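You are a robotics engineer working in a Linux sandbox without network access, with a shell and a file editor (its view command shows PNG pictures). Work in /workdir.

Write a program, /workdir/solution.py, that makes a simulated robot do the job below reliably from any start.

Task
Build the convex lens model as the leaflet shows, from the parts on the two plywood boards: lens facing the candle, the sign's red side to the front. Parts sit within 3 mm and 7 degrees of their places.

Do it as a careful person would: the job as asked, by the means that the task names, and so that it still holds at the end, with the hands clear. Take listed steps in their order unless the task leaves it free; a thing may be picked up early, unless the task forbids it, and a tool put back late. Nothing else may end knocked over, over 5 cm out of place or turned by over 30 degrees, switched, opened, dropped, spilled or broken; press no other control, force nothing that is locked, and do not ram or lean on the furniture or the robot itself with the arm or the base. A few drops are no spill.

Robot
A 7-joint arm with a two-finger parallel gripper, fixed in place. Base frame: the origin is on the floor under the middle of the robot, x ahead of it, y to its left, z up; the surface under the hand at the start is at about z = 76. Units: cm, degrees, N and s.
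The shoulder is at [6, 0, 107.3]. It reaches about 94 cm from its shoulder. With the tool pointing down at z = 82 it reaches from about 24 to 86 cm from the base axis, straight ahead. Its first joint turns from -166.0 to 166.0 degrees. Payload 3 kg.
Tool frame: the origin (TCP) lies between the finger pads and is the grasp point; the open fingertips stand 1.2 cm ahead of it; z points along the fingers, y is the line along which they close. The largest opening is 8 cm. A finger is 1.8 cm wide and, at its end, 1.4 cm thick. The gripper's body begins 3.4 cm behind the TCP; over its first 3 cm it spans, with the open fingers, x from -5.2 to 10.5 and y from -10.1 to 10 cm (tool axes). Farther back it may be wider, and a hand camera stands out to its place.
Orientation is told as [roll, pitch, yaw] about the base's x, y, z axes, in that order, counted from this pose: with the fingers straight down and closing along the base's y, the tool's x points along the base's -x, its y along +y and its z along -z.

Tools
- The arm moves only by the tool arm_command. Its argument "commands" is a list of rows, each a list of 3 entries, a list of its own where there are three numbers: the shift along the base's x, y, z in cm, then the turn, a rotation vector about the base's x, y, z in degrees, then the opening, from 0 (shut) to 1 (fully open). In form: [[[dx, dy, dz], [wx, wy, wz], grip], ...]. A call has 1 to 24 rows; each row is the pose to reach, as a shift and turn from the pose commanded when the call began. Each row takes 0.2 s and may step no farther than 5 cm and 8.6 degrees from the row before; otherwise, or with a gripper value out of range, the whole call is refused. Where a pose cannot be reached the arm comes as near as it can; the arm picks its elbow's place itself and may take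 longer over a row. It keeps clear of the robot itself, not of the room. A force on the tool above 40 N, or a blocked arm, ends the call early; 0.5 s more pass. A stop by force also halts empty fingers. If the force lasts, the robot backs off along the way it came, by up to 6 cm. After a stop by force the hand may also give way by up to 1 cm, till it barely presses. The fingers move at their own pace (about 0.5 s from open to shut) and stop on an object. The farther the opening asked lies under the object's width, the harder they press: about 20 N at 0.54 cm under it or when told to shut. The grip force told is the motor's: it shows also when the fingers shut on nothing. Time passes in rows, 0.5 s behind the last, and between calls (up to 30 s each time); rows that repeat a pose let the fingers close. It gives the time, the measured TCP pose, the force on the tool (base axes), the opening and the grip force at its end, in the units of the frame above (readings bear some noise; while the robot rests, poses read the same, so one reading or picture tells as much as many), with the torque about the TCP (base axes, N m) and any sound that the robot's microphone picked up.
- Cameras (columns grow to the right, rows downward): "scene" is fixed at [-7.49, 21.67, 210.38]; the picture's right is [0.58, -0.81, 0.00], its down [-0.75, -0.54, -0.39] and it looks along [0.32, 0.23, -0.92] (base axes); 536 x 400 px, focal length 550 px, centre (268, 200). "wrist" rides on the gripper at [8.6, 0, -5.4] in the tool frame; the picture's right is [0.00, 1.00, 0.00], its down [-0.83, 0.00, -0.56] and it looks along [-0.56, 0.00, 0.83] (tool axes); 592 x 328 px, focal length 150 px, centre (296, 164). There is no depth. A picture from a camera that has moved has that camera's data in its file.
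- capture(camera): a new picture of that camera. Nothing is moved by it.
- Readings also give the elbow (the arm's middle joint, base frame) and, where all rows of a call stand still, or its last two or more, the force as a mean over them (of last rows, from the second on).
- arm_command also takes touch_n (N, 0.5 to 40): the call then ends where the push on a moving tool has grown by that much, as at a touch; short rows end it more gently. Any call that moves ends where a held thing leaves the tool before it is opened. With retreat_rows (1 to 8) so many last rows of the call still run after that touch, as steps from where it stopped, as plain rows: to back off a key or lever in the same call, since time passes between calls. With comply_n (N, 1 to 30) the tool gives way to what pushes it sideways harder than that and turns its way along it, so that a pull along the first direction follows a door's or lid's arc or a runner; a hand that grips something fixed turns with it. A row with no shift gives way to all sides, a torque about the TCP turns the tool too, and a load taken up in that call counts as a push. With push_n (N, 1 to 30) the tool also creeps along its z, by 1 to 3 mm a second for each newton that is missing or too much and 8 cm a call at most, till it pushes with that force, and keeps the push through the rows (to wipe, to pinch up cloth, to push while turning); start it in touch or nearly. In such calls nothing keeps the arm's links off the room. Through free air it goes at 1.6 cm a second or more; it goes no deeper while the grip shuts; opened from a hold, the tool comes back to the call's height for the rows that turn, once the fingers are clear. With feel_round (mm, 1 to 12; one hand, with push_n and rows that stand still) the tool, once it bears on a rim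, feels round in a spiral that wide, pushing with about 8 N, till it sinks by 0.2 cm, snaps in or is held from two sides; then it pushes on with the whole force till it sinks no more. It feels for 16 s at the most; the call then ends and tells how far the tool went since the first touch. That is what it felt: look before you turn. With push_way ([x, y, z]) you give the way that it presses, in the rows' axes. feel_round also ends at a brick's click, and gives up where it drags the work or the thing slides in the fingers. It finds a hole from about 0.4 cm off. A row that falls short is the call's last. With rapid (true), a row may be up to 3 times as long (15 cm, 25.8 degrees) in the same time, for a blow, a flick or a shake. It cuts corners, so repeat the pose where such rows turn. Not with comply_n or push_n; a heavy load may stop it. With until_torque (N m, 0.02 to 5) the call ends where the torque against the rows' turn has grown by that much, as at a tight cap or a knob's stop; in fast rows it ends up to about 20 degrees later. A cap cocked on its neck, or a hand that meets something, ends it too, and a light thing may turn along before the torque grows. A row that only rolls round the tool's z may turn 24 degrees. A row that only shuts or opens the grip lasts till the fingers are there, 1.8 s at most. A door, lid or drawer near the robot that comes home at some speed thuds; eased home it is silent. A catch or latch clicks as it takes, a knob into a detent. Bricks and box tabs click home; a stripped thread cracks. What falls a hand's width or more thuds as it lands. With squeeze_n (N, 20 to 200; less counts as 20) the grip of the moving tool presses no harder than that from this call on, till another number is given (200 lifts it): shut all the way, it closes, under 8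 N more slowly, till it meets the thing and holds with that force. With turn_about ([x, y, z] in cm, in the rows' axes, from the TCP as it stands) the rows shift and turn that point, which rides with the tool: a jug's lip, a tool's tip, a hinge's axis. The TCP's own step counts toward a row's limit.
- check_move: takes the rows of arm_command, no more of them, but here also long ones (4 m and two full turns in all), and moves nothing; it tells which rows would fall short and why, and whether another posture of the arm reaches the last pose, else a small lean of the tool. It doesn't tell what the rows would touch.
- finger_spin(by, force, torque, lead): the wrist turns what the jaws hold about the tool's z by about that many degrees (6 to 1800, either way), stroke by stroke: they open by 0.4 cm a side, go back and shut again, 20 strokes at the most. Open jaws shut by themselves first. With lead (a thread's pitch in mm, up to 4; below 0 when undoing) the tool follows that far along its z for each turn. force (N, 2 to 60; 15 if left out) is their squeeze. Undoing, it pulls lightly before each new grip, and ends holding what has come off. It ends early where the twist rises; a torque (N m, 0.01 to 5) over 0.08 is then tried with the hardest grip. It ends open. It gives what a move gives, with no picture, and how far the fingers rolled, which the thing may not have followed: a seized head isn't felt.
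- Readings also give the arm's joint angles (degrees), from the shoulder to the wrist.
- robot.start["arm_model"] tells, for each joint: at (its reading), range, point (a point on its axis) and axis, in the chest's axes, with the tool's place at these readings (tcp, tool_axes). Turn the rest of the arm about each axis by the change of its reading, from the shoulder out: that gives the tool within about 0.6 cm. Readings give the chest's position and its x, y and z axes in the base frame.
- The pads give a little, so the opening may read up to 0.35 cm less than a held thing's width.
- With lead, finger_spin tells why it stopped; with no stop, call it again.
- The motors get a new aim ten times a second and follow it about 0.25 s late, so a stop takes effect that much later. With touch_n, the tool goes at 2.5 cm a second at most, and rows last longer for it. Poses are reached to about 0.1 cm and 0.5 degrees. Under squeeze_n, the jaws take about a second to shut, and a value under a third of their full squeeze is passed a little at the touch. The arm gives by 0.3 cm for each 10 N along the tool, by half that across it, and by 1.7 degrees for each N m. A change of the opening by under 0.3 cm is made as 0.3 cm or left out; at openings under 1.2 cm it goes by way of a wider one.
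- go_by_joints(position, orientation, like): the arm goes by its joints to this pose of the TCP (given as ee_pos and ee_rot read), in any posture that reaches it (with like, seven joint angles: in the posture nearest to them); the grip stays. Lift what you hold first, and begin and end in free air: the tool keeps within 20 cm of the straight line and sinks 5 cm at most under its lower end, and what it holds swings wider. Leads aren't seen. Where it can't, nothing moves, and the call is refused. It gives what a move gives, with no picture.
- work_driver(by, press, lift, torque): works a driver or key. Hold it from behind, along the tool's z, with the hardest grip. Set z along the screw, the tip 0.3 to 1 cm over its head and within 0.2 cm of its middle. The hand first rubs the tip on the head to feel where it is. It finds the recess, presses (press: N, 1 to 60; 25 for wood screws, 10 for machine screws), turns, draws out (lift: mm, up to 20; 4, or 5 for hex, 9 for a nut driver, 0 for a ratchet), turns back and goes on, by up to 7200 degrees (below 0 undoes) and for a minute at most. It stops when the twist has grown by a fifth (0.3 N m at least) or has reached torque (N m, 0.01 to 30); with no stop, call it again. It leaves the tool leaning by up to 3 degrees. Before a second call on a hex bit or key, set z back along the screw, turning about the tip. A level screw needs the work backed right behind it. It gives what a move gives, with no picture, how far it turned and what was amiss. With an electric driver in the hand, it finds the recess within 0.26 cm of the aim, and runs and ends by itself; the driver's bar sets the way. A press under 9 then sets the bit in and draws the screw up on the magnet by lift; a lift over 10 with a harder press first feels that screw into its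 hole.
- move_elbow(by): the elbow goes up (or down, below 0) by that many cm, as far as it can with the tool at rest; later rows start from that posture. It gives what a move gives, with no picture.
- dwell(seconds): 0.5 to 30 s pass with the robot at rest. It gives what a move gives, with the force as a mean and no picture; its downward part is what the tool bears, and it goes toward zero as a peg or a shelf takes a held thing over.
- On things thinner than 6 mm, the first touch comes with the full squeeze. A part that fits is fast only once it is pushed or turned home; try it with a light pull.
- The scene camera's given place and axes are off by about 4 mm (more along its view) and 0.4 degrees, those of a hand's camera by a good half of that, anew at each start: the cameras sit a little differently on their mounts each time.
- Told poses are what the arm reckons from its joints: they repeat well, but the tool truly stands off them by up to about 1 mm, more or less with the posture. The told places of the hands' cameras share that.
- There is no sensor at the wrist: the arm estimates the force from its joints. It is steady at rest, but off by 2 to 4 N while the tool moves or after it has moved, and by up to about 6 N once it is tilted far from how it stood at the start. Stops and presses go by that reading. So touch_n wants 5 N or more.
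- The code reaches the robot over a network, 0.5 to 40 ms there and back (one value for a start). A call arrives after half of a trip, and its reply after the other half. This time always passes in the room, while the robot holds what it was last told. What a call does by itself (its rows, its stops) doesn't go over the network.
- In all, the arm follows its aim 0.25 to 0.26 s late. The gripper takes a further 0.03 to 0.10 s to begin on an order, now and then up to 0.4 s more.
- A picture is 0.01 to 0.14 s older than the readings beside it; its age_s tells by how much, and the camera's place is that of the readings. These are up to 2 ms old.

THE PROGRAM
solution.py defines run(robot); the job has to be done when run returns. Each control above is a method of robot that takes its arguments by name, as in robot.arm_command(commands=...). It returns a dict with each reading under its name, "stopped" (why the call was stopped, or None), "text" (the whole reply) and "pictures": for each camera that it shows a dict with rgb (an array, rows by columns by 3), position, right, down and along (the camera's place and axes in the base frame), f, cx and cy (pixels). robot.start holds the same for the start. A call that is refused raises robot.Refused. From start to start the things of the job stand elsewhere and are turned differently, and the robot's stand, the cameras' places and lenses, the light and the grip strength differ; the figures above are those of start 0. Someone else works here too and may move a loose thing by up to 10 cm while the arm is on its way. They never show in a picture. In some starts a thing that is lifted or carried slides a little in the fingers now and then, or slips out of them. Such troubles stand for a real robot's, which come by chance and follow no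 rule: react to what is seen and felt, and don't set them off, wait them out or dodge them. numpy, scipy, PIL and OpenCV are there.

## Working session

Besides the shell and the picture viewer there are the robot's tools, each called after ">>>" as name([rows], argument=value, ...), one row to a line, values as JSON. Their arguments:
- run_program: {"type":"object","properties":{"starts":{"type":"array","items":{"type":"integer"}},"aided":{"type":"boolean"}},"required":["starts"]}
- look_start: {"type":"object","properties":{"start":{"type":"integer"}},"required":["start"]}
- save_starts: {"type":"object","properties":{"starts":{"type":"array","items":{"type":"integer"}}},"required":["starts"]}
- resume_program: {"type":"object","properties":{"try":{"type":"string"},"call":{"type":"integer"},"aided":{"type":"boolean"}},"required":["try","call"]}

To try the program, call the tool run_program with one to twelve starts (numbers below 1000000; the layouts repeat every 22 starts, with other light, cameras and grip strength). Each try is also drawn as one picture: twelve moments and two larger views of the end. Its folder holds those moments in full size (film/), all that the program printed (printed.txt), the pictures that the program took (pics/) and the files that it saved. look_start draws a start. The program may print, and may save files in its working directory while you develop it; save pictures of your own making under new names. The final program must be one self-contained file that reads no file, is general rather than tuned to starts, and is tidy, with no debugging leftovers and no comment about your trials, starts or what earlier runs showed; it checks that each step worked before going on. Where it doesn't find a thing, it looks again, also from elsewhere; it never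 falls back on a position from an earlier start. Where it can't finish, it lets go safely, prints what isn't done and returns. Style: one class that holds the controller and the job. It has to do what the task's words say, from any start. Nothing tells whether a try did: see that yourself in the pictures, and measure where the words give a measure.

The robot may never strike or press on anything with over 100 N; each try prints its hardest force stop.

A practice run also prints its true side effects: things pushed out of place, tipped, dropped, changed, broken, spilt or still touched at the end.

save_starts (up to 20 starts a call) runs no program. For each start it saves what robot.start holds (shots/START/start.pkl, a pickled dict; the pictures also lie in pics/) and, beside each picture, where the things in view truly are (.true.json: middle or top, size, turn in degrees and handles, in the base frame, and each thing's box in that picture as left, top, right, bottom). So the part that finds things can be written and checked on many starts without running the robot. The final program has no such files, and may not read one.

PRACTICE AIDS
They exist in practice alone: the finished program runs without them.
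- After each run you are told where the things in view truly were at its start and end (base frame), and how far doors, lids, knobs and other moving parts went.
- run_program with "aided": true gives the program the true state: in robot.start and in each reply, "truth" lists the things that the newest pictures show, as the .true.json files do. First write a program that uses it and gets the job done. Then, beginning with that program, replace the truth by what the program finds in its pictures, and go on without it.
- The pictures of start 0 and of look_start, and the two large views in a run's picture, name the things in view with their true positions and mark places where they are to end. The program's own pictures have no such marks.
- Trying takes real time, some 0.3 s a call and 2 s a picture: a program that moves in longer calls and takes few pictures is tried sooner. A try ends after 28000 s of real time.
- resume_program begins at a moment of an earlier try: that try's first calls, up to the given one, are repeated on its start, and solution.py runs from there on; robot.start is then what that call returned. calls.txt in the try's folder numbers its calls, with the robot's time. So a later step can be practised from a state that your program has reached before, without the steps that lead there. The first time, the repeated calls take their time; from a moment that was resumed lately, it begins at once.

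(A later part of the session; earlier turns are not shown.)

```bash
cd /workdir && cat src/a_math.py src/b_const.py src/b_shapes.py src/b_views.py src/b_x.py
```

```text
"""Builds the convex lens model: finds the parts with the hand camera, then sets them in the leaflet's order.

Poses are 4 x 4 matrices, often stacked; lengths are in cm and angles in degrees.
"""
from itertools import product
from types import SimpleNamespace

import cv2
import numpy as np
from scipy.spatial.transform import Rotation

X, Y, Z = np.eye(3)
CUBE = np.array(list(product((-1, 1), repeat=3)))


def unit(v):
    return v / (np.linalg.norm(v, axis=-1, keepdims=True) + 1e-12)


def dot(a, b):
    return (a * b).sum(-1)


def frame(axes=np.eye(3), origin=np.zeros(3)):
    axes, origin = np.asarray(axes, float), np.asarray(origin, float)
    pose = np.zeros(np.broadcast_shapes(axes.shape[:-2], origin.shape[:-1]) + (4, 4))
    pose[..., :3, :3], pose[..., :3, 3], pose[..., 3, 3] = axes, origin, 1
    return pose


def shift(x, y=None, z=None):
    return frame(origin=x if y is None else np.stack(np.broadcast_arrays(x, y, z), -1))


def turn(axis, angle=1.0):
    vector = np.asarray(angle, float)[..., None] * axis
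    axes = Rotation.from_rotvec(vector.reshape(-1, 3), degrees=True).as_matrix()
    return frame(axes.reshape(vector.shape + (3,)))


def invert(pose):
    axes = np.swapaxes(pose[..., :3, :3], -1, -2)
    return frame(axes, -(axes @ pose[..., :3, 3:])[..., 0])


def carry(pose, points):
    return np.asarray(points) @ np.swapaxes(pose[..., :3, :3], -1, -2) + pose[..., None, :3, 3]


def chain(*stacks):
    """Every product of one pose from each stack."""
    poses = np.eye(4)[None]
    for stack in stacks:
        poses = (poses[:, None] @ np.reshape(stack, (-1, 4, 4))).reshape(-1, 4, 4)
    return poses


def turn_between(a, b):
    """The rotation vector, in the outer frame's axes, that takes pose a to pose b."""
    return Rotation.from_matrix(b[..., :3, :3] @ np.swapaxes(a[..., :3, :3], -1, -2)).as_rotvec(degrees=True)


def angle_between(a, b):
    return np.degrees(np.arccos(np.clip(dot(unit(a), unit(b)), -1, 1)))


def heading(pose):
    return np.degrees(np.arctan2(pose[..., 1, 0], pose[..., 0, 0]))


def box(xs, ys, zs, pose=np.eye(4)):
    """A box is its pose, with its half sizes in the bottom row."""
    spans = np.array([xs, ys, zs], float)
    solid = pose @ shift(spans.mean(1))
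    solid[3, :3] = np.abs(spans[:, 1] - spans[:, 0]) / 2
    return solid


def prism(radius, zs):
    """An eight-sided prism round a circle, as four boxes."""
    return [box((-radius, radius), (-.42 * radius, .42 * radius), zs, turn(Z, a)) for a in (0, 45, 90, 135)]


def carry_boxes(pose, boxes):
    moved = pose[..., None, :, :] @ frame(boxes[..., :3, :3], boxes[..., :3, 3])
    moved[..., 3, :3] = boxes[..., 3, :3]
    return moved


def box_gaps(movers, fixed, limit):
    """The gap, up to limit, between each of the movers and the nearest fixed box; overlaps are negative."""
    a = movers.reshape(-1, 4, 4)
    gaps, radius = np.full(len(a), float(limit)), np.linalg.norm(a[:, 3, :3], axis=1)
    one, two = [1, 2, 0], [2, 0, 1]
    for b in fixed:
        t, hb = (a[:, :3, 3] - b[:3, 3]) @ b[:3, :3], b[3, :3]
        near = np.flatnonzero(np.linalg.norm(np.maximum(np.abs(t) - hb, 0), axis=1) < radius + limit)
        if not len(near):
            continue
        t, ha, r = t[near], a[near, 3, :3], b[:3, :3].T @ a[near, :3, :3]
        q = np.abs(r)
        faces = np.maximum(np.abs(t) - hb - dot(q, ha[:, None]),
                           np.abs((t[:, :, None] * r).sum(1)) - ha - hb @ q).max(1)
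        span = (hb[one, None] * q[:, two] + hb[two, None] * q[:, one]
                + ha[:, None, one] * q[:, :, two] + ha[:, None, two] * q[:, :, one])
        apart = np.abs(t[:, two, None] * r[:, one] - t[:, one, None] * r[:, two]) - span
        crossed = np.where(q < .995, apart / np.sqrt(np.maximum(1 - q * q, 1e-3)), -np.inf).max((1, 2))
        gaps[near] = np.minimum(gaps[near], np.maximum(faces, crossed))
    return gaps.reshape(movers.shape[:-2])


def hidden(eye, points, boxes, slack=.25):
    """Whether one of the boxes stands between the eye and each point."""
    blocked = np.zeros(points.shape[:-1], bool)
    sight = np.linalg.norm(points - eye, axis=-1)
    for b in boxes:
        start, ray = (eye - b[:3, 3]) @ b[:3, :3], (points - eye) @ b[:3, :3] + 1e-9
        low, high = (-b[3, :3] - start) / ray, (b[3, :3] - start) / ray
        enter, leave = np.minimum(low, high).max(-1), np.maximum(low, high).min(-1)
        blocked |= (enter < leave) & (leave > 0) & (enter < 1 - slack / sight)
    return blocked


# The hand, in the tool's frame, and the wrist
DOWN = turn(Y, 180)
MAX_OPENING, FINGERTIP = 8.0, 1.2
HAND_LENGTH, WRIST_OFFSET, FOREARM_CRANK = 20.7, 8.8, 12.1
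FINGER_MARGIN, BODY_MARGIN = .1, .25
FINGERS = np.array([box((-half, half), (side * near, side * far), zs) for side in (-1, 1) for half, near, far, zs in
                    [(.9, 0, 1.45, (-.6, 1.2)), (1.0, .6, 2.1, (-1.5, -.6)), (1.05, 1.0, 2.65, (-3.4, -1.5))]])
HAND = np.array([box((-2.2, 2.2), (-10.2, 10.2), (-5.2, -3.4)), box((-3.1, 3.1), (-10.4, 10.4), (-10.3, -5.2)),
                 box((-5.2, -2.5), (-1.9, 1.9), (-10, -4.7)), box((3, 8.2), (-1, 1), (-10, -6.6)),
                 box((-1.3, 1.3), (-1.4, 1.4), (-1.3, 1.3), shift(8.9, 0, -6.35) @ turn(Y, -34)),
                 box((-8.8, 4.6), (-4.6, 4.6), (-16, -10.3))])
WRIST = np.array([box((-4.8, 13.3), (-5.5, 5.5), (-7.5, 5.5))])
FOREARM = np.array([box((-28, 5.2), (-12, 12), (-5.5, 5.5))])
HEADROOM = 10.0
STANDOFF = 4.0
SPARE_OPENING = 1.2


# What a camera can see of a thing is a list of marks: spots of one colour and bits of edge.
DARK, WOOD, CARD, GREEN, YELLOW, RED, WHITE, CORNER, OUTLINE, DARK_INSIDE, BRIGHT_INSIDE = range(11)
POINT, TANGENT, FACE, NEXT_FACE, KIND, SIZE = slice(0, 3), slice(3, 6), slice(6, 9), slice(9, 12), 12, 13


def marks(point, tangent, face, next_face, kind, size):
    vectors = np.hstack(np.broadcast_arrays(np.reshape(point, (-1, 3)), tangent, face, next_face))
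    return np.column_stack([vectors, np.full(len(vectors), kind), np.full(len(vectors), size)])


def carry_marks(pose, rows):
    turned = (rows[:, :12].reshape(-1, 4, 3) @ pose[:3, :3].T).reshape(-1, 12)
    turned[:, POINT] += pose[:3, 3]
    return np.column_stack([turned, rows[:, 12:]])


def edges(rows):
    return rows[rows[:, KIND] > WHITE]


def spaced(low, high, step):
    count = max(round(abs(high - low) / step), 1)
    return low + (high - low) * (np.arange(count) + .5) / count, abs(high - low) / count


def stroke(a, b, face, next_face, kind, step):
    way = np.subtract(b, a)
    along, size = spaced(0, np.linalg.norm(way), step)
    return marks(a + along[:, None] * unit(way), unit(way), face, next_face, kind, size)


def paint(xs, ys, z, colour, step):
    (x, dx), (y, dy) = spaced(*xs, step), spaced(*ys, step)
    return marks(list(product(x, y, [z])), X, Z, Z, colour, dx * dy)


def patch(xs, ys, z, colour, step):
    """A rectangle that is darker or brighter than the face round it."""
    corners = [(xs[0], ys[0], z), (xs[1], ys[0], z), (xs[1], ys[1], z), (xs[0], ys[1], z)]
    kind = DARK_INSIDE if colour == DARK else BRIGHT_INSIDE
    return np.vstack([stroke(corners[i - 1], corners[i], Z, Z, kind, step) for i in range(4)]
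                     + [paint(xs, ys, z, colour, 2 * step)])


def cuboid(half, colour, step, bevel=0.0):
    rows = []
    for i in range(3):
        axes, (a, b, c) = np.roll(np.eye(3), i, 0), np.roll(half, -i)
        u, v, w = axes.T
        for side in (-1, 1):
            rows.append(carry_marks(frame(axes * side), paint((-a, a), (-b, b), c, colour, 1.6 * step)))
            for other in (-1, 1):
                corner = side * (a - bevel) * u + other * (b - bevel) * v
                rows.append(stroke(corner - (c - bevel) * w, corner + (c - bevel) * w, side * u, other * v, CORNER, step))
    return np.vstack(rows)


def revolve(rows, count):
    return np.vstack([carry_marks(pose, rows) for pose in turn(Z, np.arange(count) * 360 / count)])


def ring(radius, z, face, next_face, kind, step):
    count = int(np.clip(2 * np.pi * radius / step, 12, 48))
    return revolve(marks((radius, 0, z), Y, face, next_face, kind, 2 * np.pi * radius / count), count)


def disc(radii, z, face, colour, step):
    places, width = spaced(*radii, 1.6 * step)
    rows = np.vstack([ring(r, z, face, face, colour, 1.6 * step) for r in places])
    rows[:, SIZE] *= width
    return rows


def wall(radii, zs, colour, step):
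    """The side of a cylinder or cone: its colour, and the lines along it that may form its outline."""
    a, b = np.array([radii[0], 0, zs[0]]), np.array([radii[1], 0, zs[1]])
    face = unit(np.cross(Y, b - a))
    left, right = turn(Z, [-7.5, 7.5])[:, :3, :3] @ face
    spots = stroke(a, b, face, face, colour, 2 * step)
    spots[:, SIZE] *= np.pi * sum(radii) / 16
    return np.vstack([revolve(stroke(a, b, left, right, OUTLINE, step), 24), revolve(spots, 16)])


def drum(radii, zs, colour, step):
    side = unit(np.array([zs[1] - zs[0], 0, radii[0] - radii[1]]))
    return np.vstack([wall(radii, zs, colour, step), ring(radii[0], zs[0], -Z, side, CORNER, step),
                      ring(radii[1], zs[1], Z, side, CORNER, step)])


def recolour(rows, face, colour):
    rows[(rows[:, KIND] <= WHITE) & (rows[:, FACE] @ face > .9), KIND] = colour
    return rows


def without(rows, xs, ys, zs):
    spans = np.array([xs, ys, zs])
    return rows[((rows[:, POINT] < spans[:, 0]) | (rows[:, POINT] > spans[:, 1])).any(1)]


def shape(rows, boxes, corners=None, twins=np.eye(4), stances=np.eye(4)):
    """Twins are the turns that leave a thing looking the same; stances are the ways it can rest."""
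    boxes = np.array(boxes)
    if corners is None:
        corners = carry(boxes[0], CUBE * boxes[0][3, :3])
    return SimpleNamespace(marks=np.vstack(rows), boxes=boxes, corners=corners, twins=chain(twins),
                           stances=chain(stances), size=np.ptp(corners, axis=0).max())


def rims(*circles):
    return carry(turn(Z, np.arange(0, 360, 22.5)), [(r, 0, z) for r, z in circles]).reshape(-1, 3)


def slab(half):
    return box(*((-h, h) for h in half))


def make_shapes():
    """Each thing in its own frame. The base and the boards have theirs in the middle of their tops."""
    every = np.arange(0, 360, 15.)
    flip = turn(Z, [0, 180])
    shapes = {}

    plate = carry_marks(shift(0, 0, -1.2), cuboid((18.5, 6.25, 1.2), DARK, 1.0))
    boss = np.vstack([drum((2.9, 2.72), (0, 1.15), CARD, .5), disc((0, 2.72), 1.15, Z, CARD, .5)])
    shapes["base"] = shape(
        [without(plate, (-3.5, 2.5), (-3, 3), (-1, 1)), carry_marks(shift(-.52, 0, 0), boss),
         patch((-16.26, -13.74), (2.14, 4.66), 0, DARK, .25), patch((-16.26, -13.74), (-4.66, -2.14), 0, DARK, .25),
         patch((2, 11.2), (-5.2, -4.8), 0, DARK, .4), carry_marks(shift(14, 0, 0), ring(1.68, 0, Z, Z, DARK_INSIDE, .3)),
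         patch((-13.05, -4.5), (-.09, .09), 0, WHITE, .5), patch((3.45, 11.83), (-.09, .09), 0, WHITE, .5),
         patch((-.61, -.43), (3.8, 5.84), 0, WHITE, .3), patch((-.61, -.43), (-5.84, -3.8), 0, WHITE, .3)],
        [box((-18.5, 18.5), (-6.25, 6.25), (-2.4, 0))] + list(carry_boxes(shift(-.52, 0, 0), np.array(prism(2.9, (0, 1.15))))))

    bar = without(cuboid((1.2, 1.2, 1.6), CARD, .25, .04), (-.25, .25), (-2, 2), (0, 2))
    notch = without(patch((-.205, .205), (0, 1.6), 1.2, DARK, .25), (-.2, .2), (1.59, 2), (0, 2))
    shapes["block"] = shape(
        [bar, without(without(patch((-.205, .205), (-1.2, 1.2), 1.6, DARK, .25), (-1, 1), (1.19, 2), (0, 2)),
                      (-1, 1), (-2, -1.19), (0, 2))] + [carry_marks(t @ turn(X, 90), notch) for t in flip],
        [slab((1.2, 1.2, 1.6))], twins=flip,
        stances=[np.eye(4), turn(X, 90), turn(Y, 90), turn(X, 180)])

    shapes["screen"] = shape([cuboid((5.5, .15, 5.75), WHITE, .5)], [slab((5.5, .15, 5.75))],
                             twins=chain(flip, turn(Y, [0, 180])), stances=[np.eye(4), turn(X, 90)])
    shapes["sign"] = shape([recolour(cuboid((4.5, .15, 2.5), CARD, .4), -Y, RED)], [slab((4.5, .15, 2.5))],
                           stances=turn(X, [0, 90, -90]))

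    slope = np.array([.993, 0, .116])
    slit = patch((-2.15, 2.15), (-.34, .34), 7.05, DARK, .2)
    slit[slit[:, KIND] == DARK, SIZE] *= 6
    shapes["cup"] = shape(
        [wall((3.32, 2.5), (.5, 7.6), WHITE, .6), ring(3.48, .12, -Z, slope, CORNER, .5), ring(2.5, 7.6, Z, slope, CORNER, .35),
         without(disc((0, 2.4), 7.05, Z, WHITE, .5), (-3, 3), (-.5, .5), (0, 9)),
         slit],
        prism(3.5, (0, 1)) + prism(3.25, (1, 3.3)) + prism(3.0, (3.3, 5.5)) + prism(2.75, (5.5, 7.6)),
        rims((3.5, 0), (2.5, 7.6)), flip, [np.eye(4), *chain(turn(Y, 97), turn(Z, [0, 45, 90, 135]))])

    shapes["lens"] = shape([ring(2.5, 0, Z, -Z, CORNER, .35)], prism(2.5, (-.4, .4)), rims((2.5, 0), (.1, .4), (.1, -.4)),
                           chain(turn(Z, every), turn(X, [0, 180])), [turn(Y, 90), np.eye(4)])

    shapes["cap"] = shape(
        [drum((1.6, 1.6), (-.9, .9), GREEN, .25), disc((0, 1.6), -.9, -Z, GREEN, .3), disc((.85, 1.4), .9, Z, WHITE, .25),
         ring(1.43, .9, Z, Z, BRIGHT_INSIDE, .25), ring(.82, .9, Z, Z, DARK_INSIDE, .25)],
        prism(1.6, (-.9, .9)), rims((1.6, -.9), (1.6, .9)), turn(Z, every), turn(Y, [0, 90, 180]))

    shapes["candle"] = shape(
        [drum((.65, .65), (-3.6, 3.05), YELLOW, .3), drum((.65, .22), (3.05, 3.6), YELLOW, .3)],
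        prism(.65, (-3.6, 3.6)) + [box((-.1, .1), (-.1, .1), (3.6, 4.4))], rims((.65, -3.6), (.65, 3.05)), turn(Z, every),
        turn(Y, [0, 90]))

    board = carry_marks(shift(0, 0, -.8), cuboid((9.5, 9, .8), WOOD, 1.0))
    solid = [box((-9.5, 9.5), (-9, 9), (-1.6, 0))]
    for name, rows in (("screen board", [board]), ("lens board", [board, patch((-4.4, -3.6), (-6.33, -2.27), 0, DARK, .3)])):
        for part, (home, place) in STORED.items():
            if home == name:
                standing = without(carry_marks(place, shapes[part].marks), (-20, 20), (-20, 20), (-5, 0))
                standing[:, SIZE] *= np.where(standing[:, KIND] == YELLOW, 5, 1)
                rows.append(standing[standing[:, KIND] != WHITE])
        shapes[name] = shape(rows, solid)

    sheet = turn(X, 60)
    print_ = [without(paint((-21, 21), (0, 29.7), 0, WHITE, 3), (0, 20), (0, 9), (-1, 1)),
              patch((1, 19.2), (1.4, 7.6), 0, DARK, .7), stroke((-21, 0, 0), (-21, 29.7, 0), Z, -Z, CORNER, 1.5),
              stroke((21, 0, 0), (21, 29.7, 0), Z, -Z, CORNER, 1.5), stroke((-21, 29.7, 0), (21, 29.7, 0), Z, -Z, CORNER, 1.5)]
    print_ += [stroke((-20, v, 0), (20, v, 0), Z, Z, CORNER, 2) for v in (.7, 9.4, 18.2, 26.9)]
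    print_ += [stroke((u, 9.4, 0), (u, 26.9, 0), Z, Z, CORNER, 2) for u in (-10.1, 0, 10.1)]
    shapes["leaflet"] = shape([carry_marks(sheet, np.vstack(print_))],
                              [box((-15, 15), (-1.8, 20), (-2.3, 0)), box((-21.5, 21.5), (-.5, 30.5), (-3, .5), sheet)])
    return shapes


FIXTURES = ["base", "screen board", "lens board", "leaflet"]
SUPPORTS = ["screen board", "lens board", "base"]
# The parts in the leaflet's order, those that lie about freely, and those that stand in other parts
PARTS = ["first block", "second block", "screen", "cup", "lens", "cap", "candle", "sign"]
LOOSE = ["first block", "second block", "cup", "cap"]
HOLDERS = {"screen": ["first block", "second block"], "lens": ["cup"], "candle": ["cap"]}
# Where parts stand in the slots of their boards, and where they go on the base
STORED = {"screen": ("screen board", shift(0, 6, 4.55)), "sign": ("screen board", shift(0, .5, 1.3)),
          "lens": ("lens board", shift(-4, -4.3, 1.3) @ turn(Y, 90)), "candle": ("lens board", shift(5, -5, 2.4))}
ROOMY_SLOT = shift(0, 6, 1.3)
PLACES = {"first block": shift(-15, 3.4, .7), "second block": shift(-15, -3.4, .7),
          "screen": shift(-15, 0, 6.4) @ turn(Z, 90), "cup": shift(-.52, 0, 0) @ turn(Z, 90),
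          "lens": shift(-.52, 0, 8.3) @ turn(Y, 90), "cap": shift(14, 0, .3), "candle": shift(14, 0, 3.3),
          "sign": shift(6.6, -5, 1.4)}
SHAPES = make_shapes()


def make_grips(name, sides, most_slant, height, depths):
    """Tool poses in a part's frame: by the side it is taken from, the depth of the grip and the tool's slant."""
    slants = np.arange(-most_slant, most_slant + 1, 10)
    poses = np.array([[shift(0, 0, height) @ side @ turn(Y, slants) @ shift(0, 0, depth) @ DOWN for depth in depths]
                      for side in sides])
    costs = np.abs(slants) / 120 + .08 * np.arange(len(depths))[:, None] + np.zeros(poses.shape[:3])
    room = box_gaps(carry_boxes(poses, HAND), SHAPES[name].boxes, 1).min(-1)
    closings = chain(SHAPES[name].twins, sides)[:, :3, 1]
    return SimpleNamespace(poses=poses.reshape(-1, 4, 4), costs=np.where(room > .3, costs, np.inf).ravel(),
                           slants=len(slants), closings=np.unique(np.vstack([closings, -closings]).round(6) + 0, axis=0))


GRIPS = {"block": make_grips("block", [np.eye(4), turn(Z, 90), turn(X, 90)], 180, 0, (.85, 1.1, 1.3)),
         "screen": make_grips("screen", [np.eye(4)], 40, 4.6, (0, .5)),
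         "sign": make_grips("sign", turn(Z, [0, 180]), 50, 1.4, (0, .5)),
         "cup": make_grips("cup", turn(Z, np.arange(0, 180, 15)), 30, 7.0, (0,)),
         "lens": make_grips("lens", [turn(X, 90)], 0, 0, (.8, 1.1)),
         "cap": make_grips("cap", [np.eye(4)], 130, 0, (.6, 1.1, 1.35)),
         "candle": make_grips("candle", [np.eye(4)], 50, 1.9, (0,))}
# How far each part sinks into its place, and flat spots where a part can be set down to be gripped anew
SINKING = {"block": .9, "screen": 1.6, "cup": 1.15, "lens": 1.3, "cap": .6, "candle": 1.5, "sign": 1.1}
SLOT_DEPTH = 1.2
SPOTS = {"base": [(-8.5, -3), (-8.5, 3), (7, 2.5), (7, -1.5)], "screen board": [(-5.5, -5.5), (0, -5.5), (5.5, -5.5)],
         "lens board": [(-5, 4), (0, 3), (5, 4), (.5, -4)]}


# Each colour's range of hue, chroma and lightness, from the logarithms of white-balanced channels
COLOUR_RANGES = np.array([[(-999, 999), (-1, .2), (-9, -.8)], [(11, 42), (.12, .45), (-1.3, 9)],
                          [(24, 55), (.2, .8), (-1.5, 9)], [(-85, -15), (.25, 9), (-9, 9)],
                          [(0, 19), (.38, 9), (-1.2, 9)], [(62, 115), (.4, 9), (-9, 9)],
                          [(-999, 999), (-1, .16), (-.75, 9)]], np.float32)
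COLOUR_SOFTNESS = np.array([3, .05, .15], np.float32)
DIRECTIONS = 8
# How much it tells to find a mark of each kind where it is expected
WORTH = np.array([1, .7, .5, 1, 1, 1, .1, 1, 1, 1.6, 1.3])
SHARE = np.array([1, 1, 1, 1, 1, 1, 1, 2, 4, 1, 1])


def colour_maps(rgb):
    """For each colour, a map that runs from -1 where the picture clearly hasn't it to 1 where it has."""
    level = np.log(cv2.GaussianBlur(rgb, (0, 0), .7) + 8)
    sample = level[::3, ::3].reshape(-1, 3)
    sample = sample[sample.mean(1) >= np.median(sample.mean(1))]
    tints, cast = sample - sample.mean(1, keepdims=True), np.zeros(3, np.float32)
    for reach in (.25, .12, .08, .05):
        near = np.linalg.norm(tints - cast, axis=1) < reach
        cast = np.median(tints[near], 0) if near.any() else cast
    level -= cast + np.median(sample.mean(1))
    red, yellow = level[..., 0] - level[..., 1], level[..., 1] - level[..., 2]
    values = np.stack([np.degrees(np.arctan2(red, yellow)), np.hypot(red, yellow), level.mean(-1)], -1)
    return np.stack([np.clip((np.minimum(values - span[:, 0], span[:, 1] - values) / COLOUR_SOFTNESS).min(-1), -1, 1)
                     for span in COLOUR_RANGES])


def edge_maps(image):
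    """For each direction, a map of the distance to the nearest edge that runs that way; and the least clear slope."""
    smooth = cv2.GaussianBlur(image, (0, 0), .8)
    dx, dy = cv2.Sobel(smooth, -1, 1, 0) / 8, cv2.Sobel(smooth, -1, 0, 1) / 8
    across = np.arctan2(2 * dot(dx, dy), dot(dx, dx) - dot(dy, dy)) / 2
    slope = np.sqrt(((dx * np.cos(across)[..., None] + dy * np.sin(across)[..., None]) ** 2).mean(-1))
    least = max(3 * float(np.median(slope)), 1.6)
    lines = cv2.Canny(*((40 * slope * f(across)).astype(np.int16) for f in (np.cos, np.sin)),
                      40 * least, 60 * least, L2gradient=True) > 0
    maps = []
    for angle in np.arange(DIRECTIONS) * np.pi / DIRECTIONS:
        fitting = lines & (np.abs(np.sin(across - angle)) > np.cos(np.radians(24)))
        maps.append(cv2.distanceTransform((~fitting).astype(np.uint8), cv2.DIST_L2, 3))
    return np.stack(maps), least


def make_view(shot, hand=None):
    """A picture, made ready for fitting. A hand camera's picture comes with boxes round the hand."""
    rgb = np.asarray(shot["rgb"], np.float32)
    image = 60 * np.log(rgb + 40)
    distances, least = edge_maps(image)
    return SimpleNamespace(told=frame(np.stack([shot["right"], shot["down"], shot["along"]], -1), shot["position"]),
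                           focal=shot["f"], centre=np.array([shot["cx"], shot["cy"]], float), image=image,
                           colours=colour_maps(rgb), distances=distances, least=least, hand=hand)


def project(view, points):
    """The pixels of points that are given in the camera's frame."""
    return view.centre + view.focal * points[..., :2] / np.maximum(points[..., 2:], .1)


def depth_map(view, boxes):
    """How far ahead the nearest box is, for every second pixel. The boxes are given in the camera's frame."""
    height, width = view.image.shape[:2]
    pixels = np.stack(np.meshgrid(np.arange(1, width + 1, 2), np.arange(1, height + 1, 2)), -1)
    rays = np.dstack([(pixels - view.centre) / view.focal, np.ones(pixels.shape[:2])]).astype(np.float32)
    depth = np.full(rays.shape[:2], 1e3, np.float32)
    for b in boxes:
        corners = carry(b, CUBE * b[3, :3])
        if corners[:, 2].max() < .5:
            continue
        part = np.s_[:, :]
        if corners[:, 2].min() > .5:
            spots = np.clip(project(view, corners) / 2, 0, width).astype(int)
            part = np.s_[spots[:, 1].min():spots[:, 1].max() + 1, spots[:, 0].min():spots[:, 0].max() + 1]
        start, ways = -b[:3, 3] @ b[:3, :3], rays[part] @ b[:3, :3] + 1e-9
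        low, high = (-b[3, :3] - start) / ways, (b[3, :3] - start) / ways
        enter, leave = np.minimum(low, high).max(-1), np.maximum(low, high).min(-1)
        depth[part] = np.where((enter < leave) & (enter > 0), np.minimum(depth[part], enter), depth[part])
    return depth


def in_sight(view, depth, poses, rows):
    """The marks that a camera sees of a thing at each of these poses, which are given in the camera's frame."""
    eyes = invert(poses)[:, :3, 3]
    span = np.linalg.norm(eyes, axis=1, keepdims=True)
    front, next_front = ((eyes @ rows[:, face].T - dot(rows[:, POINT], rows[:, face])) / span for face in (FACE, NEXT_FACE))
    flat = rows[:, KIND] > OUTLINE
    which, mark = np.nonzero(np.where(rows[:, KIND] == OUTLINE, front * next_front < 0,
                                      np.maximum(front, next_front) > np.where(flat, .15, 0)))
    axes = poses[which, :3, :3]
    points = np.einsum("nij,nj->ni", axes, rows[mark, POINT]) + poses[which, :3, 3]
    pixels = project(view, points)
    inside = (points[:, 2] > 1.5) & (pixels > 3).all(1) & (pixels < np.array(view.image.shape[1::-1]) - 3).all(1)
    cells = np.where(inside[:, None], pixels / 2, 0).astype(int)
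    seen = inside & (points[:, 2] * .985 - .2 < depth[cells[:, 1], cells[:, 0]])
    points, which, mark = points[seen], which[seen], mark[seen]
    tangents = np.einsum("nij,nj->ni", axes[seen], rows[mark, TANGENT])
    along = tangents[:, :2] - points[:, :2] * tangents[:, 2:] / points[:, 2:]
    return SimpleNamespace(which=which, mark=mark, points=points, pixels=pixels[seen], along=along,
                           facing=front[which, mark])


def evidence(view, depth, poses, rows, slack):
    """How much the picture speaks for each pose, and how much it could at best."""
    s = in_sight(view, depth, poses, rows)
    kind, (u, v) = rows[s.mark, KIND].astype(int), s.pixels.astype(int).T
    spot = kind <= WHITE
    direction = np.round(np.arctan2(s.along[:, 1], s.along[:, 0]) / np.pi * DIRECTIONS).astype(int) % DIRECTIONS
    miss = view.distances[direction, v, u] / (1.3 + slack * view.focal / s.points[:, 2])
    votes = np.where(spot, view.colours[np.minimum(kind, WHITE), v, u], np.maximum(1 - .8 * miss ** 2, -.6))
    spots, lines = (max(rows[part, SIZE].sum(), 1e-6) for part in (rows[:, KIND] <= WHITE, rows[:, KIND] > WHITE))
    weights = rows[s.mark, SIZE] * np.where(spot, 3 * s.facing / spots,
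                                            2 * np.minimum(np.linalg.norm(s.along, axis=1), 1) / lines)
    worth = WORTH[kind]
    votes = np.where(spot, np.minimum(votes * np.maximum(worth, 1), worth), votes * worth)
    return np.array([np.bincount(s.which, weights * w, len(poses)) for w in (votes, worth)])


def edge_errors(view, depth, pose, rows, reach):
    """For each edge mark: how many pixels it lies off the picture's edge, and how that changes as the thing moves."""
    rows = edges(rows)
    s = in_sight(view, depth, pose[None], rows)
    if not len(s.mark):
        return np.zeros(0), np.zeros((0, 6)), np.zeros(0)
    along = unit(s.along)
    across = along[:, ::-1] * (1, -1)
    reach = np.minimum(1.5 + reach * view.focal / s.points[:, 2], 12)
    steps = np.arange(-14, 14.1, .25)
    profile = 0
    for side in (-.8, 0, .8):
        at = (s.pixels[:, None] + steps[:, None] * across[:, None] + side * along[:, None] - .5).astype(np.float32)
        profile = profile + cv2.remap(view.image, at[..., 0], at[..., 1], cv2.INTER_CUBIC) / 3
    change, steps = (profile[:, 6:] - profile[:, :-6]) / 1.5, steps[4:-4]
    kind = rows[s.mark, KIND, None]
    slope = np.where(kind > OUTLINE, change.mean(2) * np.where(kind == BRIGHT_INSIDE, 1, -1), np.sqrt((change ** 2).mean(2)))
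    before, here, after = slope[:, :-2], slope[:, 1:-1], slope[:, 2:]
    appeal = ((here >= before) & (here > after) & (here > view.least) & (np.abs(steps) < reach[:, None])) * (
        np.sqrt(np.abs(here)) * np.exp(-(steps / reach[:, None]) ** 2))
    pick = np.arange(len(appeal)), appeal.argmax(1)
    offset = steps[pick[1]] + .125 * (before[pick] - after[pick]) / (before[pick] - 2 * here[pick] + after[pick] - 1e-9)
    pull = np.column_stack([across, -dot(across, s.points[:, :2]) / s.points[:, 2]]) * view.focal / s.points[:, 2:]
    length = rows[s.mark, SIZE] * np.linalg.norm(s.along, axis=1) * view.focal / s.points[:, 2]
    weights = (appeal[pick] > 0) * np.clip(here[pick] / (4 * view.least), 0, 1) * np.minimum(length / 4, 1)
    scale = reach / 4
    return (np.where(weights > 0, offset, 0), np.hstack([pull, np.radians(np.cross(s.points, pull))]),
            weights / (scale ** 2 + np.where(weights > 0, offset, 0) ** 2))


# How far a pose may be corrected from pictures: shifts along x, y and z, then turns about them
MOUNT_PLAY = np.array([.25, .25, .45, .3, .3, .3])
RESTING_PLAY = np.array([2, 2, .08, .15, .15, 20])
LEANING_PLAY = np.array([2, 2, .4, 15, 15, 20])
SUPPORT_PLAY = np.array([.3, .3, .08, .15, .15, .6])
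LEVEL_PLAY = np.array([.15, .15, .04, .15, .15, 2])
PROPPED_PLAY = np.array([.15, .15, .04, 1.5, 1.5, 1.5])
SLOTTED_PLAY = np.array([.25, .25, .12, 2, 2, 2.5])
HOLDER_PLAY = np.array([.15, .15, .08, 1, 1, 2])
HELD_PLAY = np.array([.04, .15, .03, 1, .4, 1.5])
EDGE_TRUST = .15
# The share of a thing's marks that the pictures must bear out
SURE, FAINT = .3, .22
LEAST_SEEN = {"lens": 0, "screen": .1}
SLIDE_EVIDENCE = 9
OVERVIEW_HEIGHT = 33.5

# Planning: the cost of a further grip, and by how many slants a part may be set down askew
REGRIP = 2.0
TIPPING = {"block": 2, "cap": 3, "cup": 0}
ELBOW_ROOM = 14

# Handling: forces in N. The paper cup is held at an opening a little under its width.
SQUEEZE, PRESS = 20, 8
CUP_WIDTH, CUP_OPENING = 5.4, 5.0
OVERSHOOT = .2
WEDGING = 2.3
NUDGES = [(r * np.cos(a), r * np.sin(a)) for start in (0, 45) for reach in (0, .06, .12)
          for r, a in zip([reach] * (4 if reach else 2), np.radians(start + np.array([0, 180, 90, 270])))]
WELL_SEATED, WELL_CENTRED = .22, .14
MOST_FAILURES, MOST_STEPS = 10, 90
```

```bash
cd /workdir && cat src/c_arm.py src/d_look.py src/e_find.py
```

```text
class LensModelBuilder:
    """The controller and the job."""

    def __init__(self, robot):
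        self.robot = robot
        self.reading = robot.start
        self.aim = self.tool()
        self.opening = MAX_OPENING
        joints = np.array(robot.start["arm_model"]["point"]) + robot.start["chest position"]
        self.shoulder = joints[1]
        self.upper_arm = np.linalg.norm(joints[3] - joints[1])
        self.forearm = np.linalg.norm(joints[4] - joints[3])
        self.mount = invert(self.tool()) @ self.camera_pose(robot.start["pictures"]["wrist"])
        self.mount_error = np.eye(4)
        self.table = 76.0
        self.headroom = HEADROOM
        self.things = {}
        for name in FIXTURES + PARTS:
            kind = name if name in SHAPES else "block"
            # The support is the board or the base in whose slot a part stands; seated: it was seen to sit well.
            self.things[name] = SimpleNamespace(name=name, kind=kind, shape=SHAPES[kind], pose=None,
                                                support=None, seated=False, failures=0)
        self.base = self.things["base"]
        self.held = None
        self.in_hand = self.gripped = None
        self.checked = False
        self.random = np.random.default_rng(0)

    # ------------------------------------------------------------------ the arm and the room it moves in

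    def tool(self):
        axes = Rotation.from_euler("xyz", self.reading["ee_rot"], degrees=True).as_matrix()
        return frame(axes, self.reading["ee_pos"]) @ DOWN

    def wrist(self, places, pointing):
        """With the elbow up: the wrist's place, the forearm's axis and the way from the wrist to the last joint."""
        last = places - HAND_LENGTH * pointing
        axis = unit((last - self.shoulder) * (1, 1, 0)) + .3 * Z
        for _ in range(8):
            offset = unit(axis - dot(axis, pointing)[..., None] * pointing)
            arm = last - WRIST_OFFSET * offset - self.shoulder
            reach = np.linalg.norm(arm, axis=-1)
            corner = (reach ** 2 + self.forearm ** 2 - self.upper_arm ** 2) / (2 * reach * self.forearm)
            pitch = np.arcsin(arm[..., 2] / reach) - np.arccos(np.clip(corner, -1, 1)) - np.radians(FOREARM_CRANK)
            axis = unit(arm * (1, 1, 0)) * np.cos(pitch)[..., None] + np.sin(pitch)[..., None] * Z
        return arm + self.shoulder, axis, offset

    def posture(self, poses):
        """How the arm stands at these tool poses, and the strain of it: infinite where it shouldn't go."""
        pointing = poses[..., :3, 2]
        place, axis, offset = self.wrist(poses[..., :3, 3], pointing)
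        reach = np.linalg.norm(place - self.shoulder, axis=-1)
        bend = angle_between(axis, pointing)
        twist = np.degrees(np.arctan2(dot(offset, poses[..., :3, 1]), -dot(offset, poses[..., :3, 0])))
        twist = (twist + 225) % 360 - 225
        hinge = np.cross(pointing, offset)
        roll = angle_between(hinge, np.cross(axis, Z))
        strain = (np.maximum(reach - 68.5, 0) / 2.5 + np.maximum(22 - bend, 0) / 12
                  + np.maximum(np.abs(twist + 45) - 120, 0) / 30 + np.maximum(roll - 60, 0) / 40)
        fine = (reach < 71.2) & (reach > 28) & (bend > 9) & (np.abs(twist + 45) < 148) & (roll < 100)
        return SimpleNamespace(strain=np.where(fine, strain, np.inf), twist=twist,
                               link=frame(np.stack([offset, hinge, pointing], -1), place),
                               forearm=frame(np.stack([axis, hinge, np.cross(axis, hinge)], -1), place))

    @staticmethod
    def hand_boxes(opening):
        """The fingers' boxes, then the hand's, in the tool's frame."""
        boxes = np.tile(np.concatenate([FINGERS, HAND]), np.shape(opening) + (1, 1, 1))
        boxes[..., :len(FINGERS), 1, 3] += np.sign(FINGERS[:, 1, 3]) * np.asarray(opening)[..., None] / 2
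        return boxes

    def obstacles(self, without=()):
        """Boxes round all that is known to stand on the table, and the table."""
        boxes = [box((-200, 200), (-200, 200), (self.table - 20, self.table + self.headroom))[None]]
        for thing in self.things.values():
            if thing.pose is not None and thing is not self.held and all(thing is not t for t in without):
                boxes.append(carry_boxes(thing.pose, thing.shape.boxes))
        return np.concatenate(boxes)

    def clearance(self, poses, opening, obstacles, limit=2.0):
        """The least gap between the obstacles and the fingers, hand and wrist, less each one's margin."""
        arm = self.posture(poses)
        hand = self.hand_boxes(opening)
        boxes = np.concatenate([carry_boxes(poses, hand), carry_boxes(arm.link, WRIST),
                                carry_boxes(arm.forearm, FOREARM)], -3)
        margins = np.where(np.arange(boxes.shape[-3]) < len(FINGERS), FINGER_MARGIN, BODY_MARGIN)
        return np.minimum((box_gaps(boxes, obstacles, limit + BODY_MARGIN) - margins).min(-1), limit)

    @staticmethod
    def line(a, b, step=1.0, degrees=4.0):
        """Poses from a (left out) to b, the TCP going straight."""
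        way, vector = b[:3, 3] - a[:3, 3], turn_between(a, b)
        count = int(max(np.linalg.norm(way) / step, np.linalg.norm(vector) / degrees)) + 1
        s = np.arange(1, count + 1) / count
        return frame(turn(vector, s)[:, :3, :3] @ a[:3, :3], a[:3, 3] + s[:, None] * way)

    def sweep(self, a, b):
        """Poses from a (left out) to b, going round the shoulder, with the last joint turning evenly."""
        ends = np.stack([a, b])
        arms = ends[:, :3, 3] - self.shoulder
        bearings = np.degrees(np.arctan2(arms[:, 1], arms[:, 0]))
        local = turn(Z, -bearings) @ shift(-self.shoulder) @ ends
        twists = self.posture(ends).twist
        count = int(max(np.linalg.norm(arms[1] - arms[0]) / 1.2, np.ptp(twists) / 3.5, np.ptp(bearings) / 2,
                        angle_between(a[:3, 2], b[:3, 2]) / 3.5)) + 1
        s = np.arange(1, count + 1) / count
        mixed = (shift(self.shoulder) @ turn(Z, np.interp(s, (0, 1), bearings))
                 @ (local[0] + s[:, None, None] * (local[1] - local[0])))
        places, pointing = mixed[:, :3, 3], unit(mixed[:, :3, 2])
        offset = self.wrist(places, pointing)[2]
        axes = np.stack([-offset, np.cross(offset, pointing), pointing], -1)
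        return frame(axes, places) @ turn(Z, np.interp(s, (0, 1), twists))

    def route(self, start, goal):
        """A clear way between two tool poses: direct, else over the top, drawn in toward the robot if need be."""
        obstacles = self.obstacles()

        def room(poses):
            gaps = self.clearance(poses, self.opening, obstacles)
            if self.held is not None:
                load = carry_boxes(poses @ self.in_hand, self.held.shape.boxes)
                gaps = np.minimum(gaps, box_gaps(load, obstacles, 2.0).min(-1))
            return gaps

        def raised(pose, height, inward, upright):
            back = unit((self.shoulder - pose[:3, 3]) * (1, 1, 0))
            lean = np.cross(pose[:3, 2], -Z)
            axes = turn(unit(lean), upright * angle_between(pose[:3, 2], -Z)) @ pose
            return frame(axes[:3, :3], pose[:3, 3] + inward * back + max(height - pose[2, 3], 0) * Z)

        ends = np.stack([start, goal])
        at_ends, best = room(ends), (-np.inf, None)
        top = ends[:, 2, 3].max()
        heights = [top, top + 3] + [h for h in self.table + np.array([13, 18, 24, 32]) if h > top + 4]
        for way in [None] + sorted(product(heights, (0, 4, 9, 18), (0, 1)), key=lambda w: w[0] + w[1] + 6 * w[2]):
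            if way is None:
                path = self.sweep(start, goal)
            else:
                a, b = raised(start, *way), raised(goal, *way)
                path = np.concatenate([self.line(start, a), self.sweep(a, b), self.line(b, goal)])
            gone = (np.linalg.norm(path[:, None, :3, 3] - ends[:, :3, 3], axis=-1)
                    + .15 * np.linalg.norm([turn_between(end, path) for end in ends], axis=-1).T)
            if np.isinf(self.posture(path).strain[gone[:, 0] > 4]).any():
                continue
            spare = (room(path) - np.minimum((at_ends - .1 + .15 * gone).min(1), 1.2)).min()
            if spare >= 0:
                return path
            best = max(best, (spare, path), key=lambda b: b[0])
        return best[1] if best[0] > -.5 else None

    def command(self, path, hold=0, **options):
        """Sends poses to the arm, in as many calls as it takes. Tells why it stopped early, if it did."""
        path = np.concatenate([path] + [path[-1:]] * hold)
        opening = self.opening if self.held is None else CUP_OPENING * (self.held.kind == "cup")
        grip = float(min(opening / MAX_OPENING, 1))
        for first in range(0, len(path), 24):
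            poses = path[first:first + 24]
            rows = [[way.tolist(), vector.tolist(), grip]
                    for way, vector in zip(poses[:, :3, 3] - self.aim[:3, 3], turn_between(self.aim, poses))]
            self.reading = self.robot.arm_command(commands=rows, **options)
            trouble = self.reading["stopped"] or ("out of reach" if "out of reach" in self.reading["text"] else None)
            self.aim = self.tool() if trouble else poses[-1]
            if trouble:
                return trouble
        return None

    def follow(self, path):
        """Moves through free air along a finely sampled path."""
        rows, last = [], self.aim
        for here, beyond in zip(path, path[1:]):
            if (np.linalg.norm(beyond[:3, 3] - last[:3, 3]) > 3.5 or np.linalg.norm(turn_between(last, beyond)) > 8
                    or angle_between(here[:3, 3] - last[:3, 3], beyond[:3, 3] - here[:3, 3]) > 30):
                rows.extend(self.line(last, here, 4.5, 8.3))
                last = here
        rows.extend(self.line(last, path[-1], 4.5, 8.3))
        trouble = self.command(np.array(rows), hold=3)
        if trouble:
            raise RuntimeError(f"the arm stopped on its way: {trouble}")
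        # The arm's own aim isn't told; the readings scatter round it.
        now = self.tool()
        self.aim = frame((turn(turn_between(self.aim, now), .2) @ self.aim)[:3, :3],
                         .8 * self.aim[:3, 3] + .2 * now[:3, 3])

    def travel(self, goal):
        path = self.route(self.aim, goal)
        if path is None:
            raise RuntimeError("no clear way was found")
        self.follow(path)
        if abs(self.reading["joint angles"][2]) > 22:
            self.reading = self.robot.move_elbow(by=12)

    def creep(self, goal, step=.4, force=10):
        """Moves straight and slowly. Tells why it stopped early, if it did."""
        return self.command(self.line(self.aim, goal, step, 2), hold=2, touch_n=force)

    def settle(self, goal):
        """Creeps to a pose and corrects what the arm falls short of it."""
        aim = goal
        for _ in range(3):
            if self.creep(aim):
                return
            miss = goal[:3, 3] - self.tool()[:3, 3]
            if np.linalg.norm(miss[:2]) < .035:
                return
            aim = shift(.8 * miss) @ aim

    def draw_back(self):
        self.creep(self.aim @ shift(0, 0, -STANDOFF))

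    @staticmethod
    def camera_pose(shot):
        return frame(np.stack([shot["right"], shot["down"], shot["along"]], -1), shot["position"])

    # ------------------------------------------------------------------ looking

    def viewpoint(self, target, distance, wanted=None, avoid=(), subject=None):
        """A clear, reachable tool pose that shows the target, from the wanted side or from none seen before."""
        out = unit((target - self.shoulder) * (1, 1, 0))
        turns = chain(turn(np.cross(out, Z), [0, 15, 30]), turn(Z, np.arange(0, 360, 15.)),
                      turn(Y, [-20, 0, 15, 30]), DOWN)
        spots = np.array(list(product((-.55, 0, .55), (-.55, -.25, 0), (1,))))
        poses = np.repeat(turns, len(spots), 0)
        spots = np.tile(spots, (len(turns), 1))
        sides = -unit((poses[:, :3, :3] @ self.mount[:3, :3] @ spots[..., None])[..., 0])
        poses[:, :3, 3] = target + distance * sides - poses[:, :3, :3] @ self.mount[:3, 3]
        arm = self.posture(poses)
        cost = (arm.strain + .4 * np.abs(spots[:, 0]) + .4 * np.abs(spots[:, 1] + .25)
                + angle_between(poses[:, :3, 2], -Z) / 60 + np.abs(arm.twist - self.posture(self.aim).twist) / 300)
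        if wanted is not None:
            cost += angle_between(sides, wanted) / 15
        else:
            cost += np.abs(angle_between(sides, Z) - 33) / 20
        for side in avoid:
            cost += np.maximum(55 - angle_between(sides, side), 0) / 15
        order = np.argsort(cost)[:min(np.isfinite(cost).sum(), 900)]
        order = order[self.clearance(poses[order], self.opening, self.obstacles()) > 1.0]
        around = target + np.array([(0, 0, 0), (1, 0, 0), (-1, 0, 0), (0, 1, 0), (0, -1, 0)])
        eyes = (target + distance * sides[order])[:, None]
        screened = hidden(eyes, around + 0 * eyes, self.obstacles([subject])[1:], 1.0).mean(-1)
        for i in order[np.argsort(cost[order] + 5 * screened)[:12]]:
            if self.route(self.aim, poses[i]) is not None:
                return poses[i]
        return None

    def view(self, shot):
        return make_view(shot, carry_boxes(self.tool(), self.hand_boxes(self.reading["width"])[:8]))

    def look(self):
        return self.view(self.robot.capture(camera="wrist")["pictures"]["wrist"])

    def look_at(self, target, distance, wanted=None, earlier=(), subject=None):
        """Takes a picture of a place: from the wanted side, else from another side than the earlier ones."""
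        avoid = [view.told[:3, 3] - target for view in earlier]
        for farther in (1, 1.25, 1.6, 2.2):
            pose = self.viewpoint(target, distance * farther, wanted, avoid, subject)
            if pose is not None:
                self.travel(pose)
                break
        return self.look()

    def look_down(self, place, bearing):
        """Takes a picture from high above a place, or as near to that as the arm gets."""
        for share in (1, .85, .7, .55):
            spot = self.shoulder + share * (place - self.shoulder)
            pose = shift(spot[0], spot[1], self.table + OVERVIEW_HEIGHT) @ turn(Z, bearing) @ DOWN
            if np.isfinite(self.posture(pose).strain):
                self.travel(pose)
                break
        return self.look()

    # ------------------------------------------------------------------ finding things in pictures

    def camera(self, view):
        return view.told if view.hand is None else view.told @ self.mount_error

    def sights(self, thing, views):
        """Each view with a map of how far its camera sees, past the hand and all known things but this one."""
        others, pairs = self.obstacles([thing])[1:], []
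        if self.held and self.held is not thing:
            others = np.concatenate([others, carry_boxes(self.tool() @ self.in_hand, self.held.shape.boxes)])
        for view in views:
            boxes = others if view.hand is None else np.concatenate([others, view.hand])
            pairs.append((view, depth_map(view, carry_boxes(invert(self.camera(view)), boxes))))
        return pairs

    def score(self, rows, poses, sights, slack):
        """The pictures' evidence for each pose, and the most that they could give."""
        return np.hstack([sum(evidence(view, depth, invert(self.camera(view)) @ poses[first:first + 4000], rows, slack)
                              for view, depth in sights) for first in range(0, len(poses), 4000)])

    def fit(self, rows, pose, sights, play, axes=np.eye(3), reach=.4, calibrate=False):
        """Brings a thing's edges onto those in the pictures. Play: how far it may shift and turn, along these axes."""
        anchor = pose
        axes = np.kron(np.eye(2), axes)
        stiffness = np.zeros((12, 12))
        stiffness[:6, :6] = axes @ np.diag(np.power(play, -2.0)) @ axes.T
        stiffness[6:, 6:] = np.diag(np.power(MOUNT_PLAY if calibrate else np.full(6, 1e-5), -2.0))
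        for factor in (1, 1, .6, .35, .2, .1, .05, 0):
            strayed = np.concatenate([pose[:3, 3] - anchor[:3, 3], turn_between(anchor, pose),
                                      self.mount_error[:3, 3], turn_between(np.eye(4), self.mount_error)])
            strayed[6:] *= calibrate
            matrix, vector = stiffness.copy(), -stiffness @ strayed
            for view, depth in sights:
                camera = self.camera(view)
                local = invert(camera) @ pose
                offsets, pulls, weights = edge_errors(view, depth, local, rows, reach * factor)
                twists = pulls[:, 3:] - np.radians(np.cross(local[:3, 3], pulls[:, :3]))
                slopes = np.hstack([pulls[:, :3] @ camera[:3, :3].T, twists @ camera[:3, :3].T, -pulls])
                matrix += EDGE_TRUST * (slopes.T * weights) @ slopes
                vector += EDGE_TRUST * (slopes.T * weights) @ offsets
            step = np.linalg.solve(matrix, vector)
            pose = frame((turn(step[3:6]) @ pose)[:3, :3], pose[:3, 3] + step[:3])
            if calibrate:
                self.mount_error = self.mount_error @ shift(step[6:9]) @ turn(step[9:])
        return pose

    def floor(self, points):
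        """The height of the table, board or base under each point."""
        heights = np.full(points.shape[:-1], self.table)
        for name in SUPPORTS:
            support = self.things[name]
            if support.pose is not None:
                local = (points - support.pose[:3, 3]) @ support.pose[:3, :2]
                heights[(np.abs(local) < support.shape.boxes[0, 3, :2]).all(-1)] = support.pose[2, 3]
        return heights

    def rest(self, thing, poses):
        """The poses, raised or lowered till the thing's lowest part is on what lies under it."""
        corners = carry(poses, thing.shape.corners)
        lowest = corners[..., 2].min(-1)
        low = (corners[..., 2] < lowest[..., None] + .1)[..., None]
        floor = self.floor((corners * low).sum(-2) / low.sum(-2)) if thing.name in PARTS else self.table
        return shift(0, 0, floor - lowest) @ poses

    def overlap(self, thing, poses):
        """How deep the thing would stand in other things at each pose."""
        return -box_gaps(carry_boxes(poses, thing.shape.boxes[:1]), self.obstacles([thing])[1:], 0.0).min(-1)

    @staticmethod
    def distinct(shape, poses, scores, count, least=.55):
        """Which of the best poses differ from all better ones."""
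        order = np.argsort(-scores)[:4000]
        arrows = shape.twins[:, :3, :3] @ (.55, 0, .83)
        axes = poses[order, :3, :3]
        spread = axes @ (arrows.T @ arrows / len(arrows)) @ axes.transpose(0, 2, 1)
        traits = np.hstack([poses[order, :3, 3] / shape.size ** .6, axes @ arrows.mean(0), 2 * spread.reshape(-1, 9)])
        kept = []
        while len(order) and len(kept) < count:
            kept.append(order[0])
            apart = np.linalg.norm(traits - traits[0], axis=1) > least
            order, traits = order[apart], traits[apart]
        return np.array(kept)

    def climb(self, thing, rows, poses, leaning, sights, spreads):
        """Lets each pose climb to a better one near it."""
        for spread in spreads:
            steps = spread * self.random.normal(size=(len(poses), 24, 5))
            steps[:, 0] = 0
            steps[~leaning, :, 2:4] = 0
            axes = turn(steps[..., 2:] * 90 / thing.shape.size)[..., :3, :3] @ poses[:, None, :3, :3]
            tries = self.rest(thing, frame(axes, poses[:, None, :3, 3] + steps[..., :3] * (1, 1, 0)))
            scores = self.score(rows, tries.reshape(-1, 4, 4), sights, spread * .7)[0].reshape(len(poses), -1)
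            scores -= 2 * np.maximum(self.overlap(thing, tries) - .3, 0)
            poses = tries[np.arange(len(poses)), scores.argmax(1)]
        return poses, scores.max(1)

    def thinned(self, rows, count):
        """Some of the marks of each kind, standing for them all."""
        kept = []
        for kind in np.unique(rows[:, KIND]):
            alike = self.random.permutation(rows[rows[:, KIND] == kind])
            kept.append(alike[:int(count * SHARE[int(kind)])].copy())
            kept[-1][:, SIZE] *= len(alike) / len(kept[-1])
        return np.vstack(kept)

    def guesses(self, thing, sights, rows, middle, radius, step):
        """The best distinct poses from a grid round a place: flat ones, and ones that lean off an edge."""
        shape = thing.shape
        line = step * np.arange(-(radius // step), radius // step + 1)
        places = np.array([(x, y, 0) for x in line for y in line if np.hypot(x, y) < radius + step / 2]) + middle
        turns = chain(turn(Z, np.arange(0, 360, 15.)), shape.stances)
        turns = turns[self.distinct(shape, turns, np.zeros(len(turns)), len(turns), .3)]
        groups = [chain(shift(places), turns)]
        around = rims((shape.size / 2, 0))
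        downhill = -self.floor(places[:, None] + around) @ around
        edge = np.linalg.norm(downhill, axis=1) > .1
        if thing.name in LOOSE and edge.any():
            leans = shift(places[edge])[:, None] @ turn(np.cross(Z, unit(downhill[edge]))[:, None], [22, 45, 68])
            groups.append(chain(leans, turns))
        for i, poses in enumerate(groups):
            poses = self.rest(thing, poses)
            poses = poses[np.argsort(-self.score(self.thinned(rows, 20), poses, sights, .7 * step)[0])[:4000]]
            poses = poses[self.overlap(thing, poses) < step][:2000]
            groups[i] = poses[self.distinct(shape, poses, self.score(rows, poses, sights, .5 * step)[0], 30)] if len(poses) else poses
        return np.concatenate(groups), np.arange(sum(map(len, groups))) >= len(groups[0])

    def search(self, thing, sights, middle, radius):
        """The likeliest poses of a thing that rests within a radius of a place, best first, with their evidence."""
        shape, step = thing.shape, .42 * thing.shape.size ** .6
        rows = self.thinned(shape.marks, 70)
        poses, leaning = self.guesses(thing, sights, rows, middle, radius, step)
        if not len(poses):
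            return []
        poses, scores = self.climb(thing, rows, poses, leaning, sights, step * np.array([.5, .3]))
        more, more_leaning = self.guesses(thing, sights, rows, poses[scores.argmax(), :3, 3], 1.1 * step, step / 2)
        poses, leaning = np.concatenate([poses, more]), np.concatenate([leaning, more_leaning])
        poses, scores = self.climb(thing, rows, poses, leaning, sights, step * np.array([.35, .25, .15, .1]))
        found = []
        for group in (np.flatnonzero(~leaning), np.flatnonzero(leaning)):
            for i in group[self.distinct(shape, poses[group], scores[group], 5)] if len(group) else []:
                pose = self.fit(shape.marks, poses[i], sights, LEANING_PLAY if leaning[i] else RESTING_PLAY)
                if not leaning[i] or self.lean(shape, pose) > 10:
                    got, most = self.score(shape.marks, pose[None], sights, .03)[:, 0]
                    found.append(SimpleNamespace(pose=pose, got=got - .05 * most * leaning[i], most=most))
        if not found:
            return []
        order = self.distinct(shape, np.array([f.pose for f in found]), np.array([f.got for f in found]), 6)
        return [found[i] for i in order]

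    @staticmethod
    def lean(shape, poses):
        """By how many degrees each pose is off the nearest way in which the thing can rest on the level."""
        return angle_between(chain(shape.stances, shape.twins)[:, 2, :3], poses[..., None, 2, :3]).min(-1)
```

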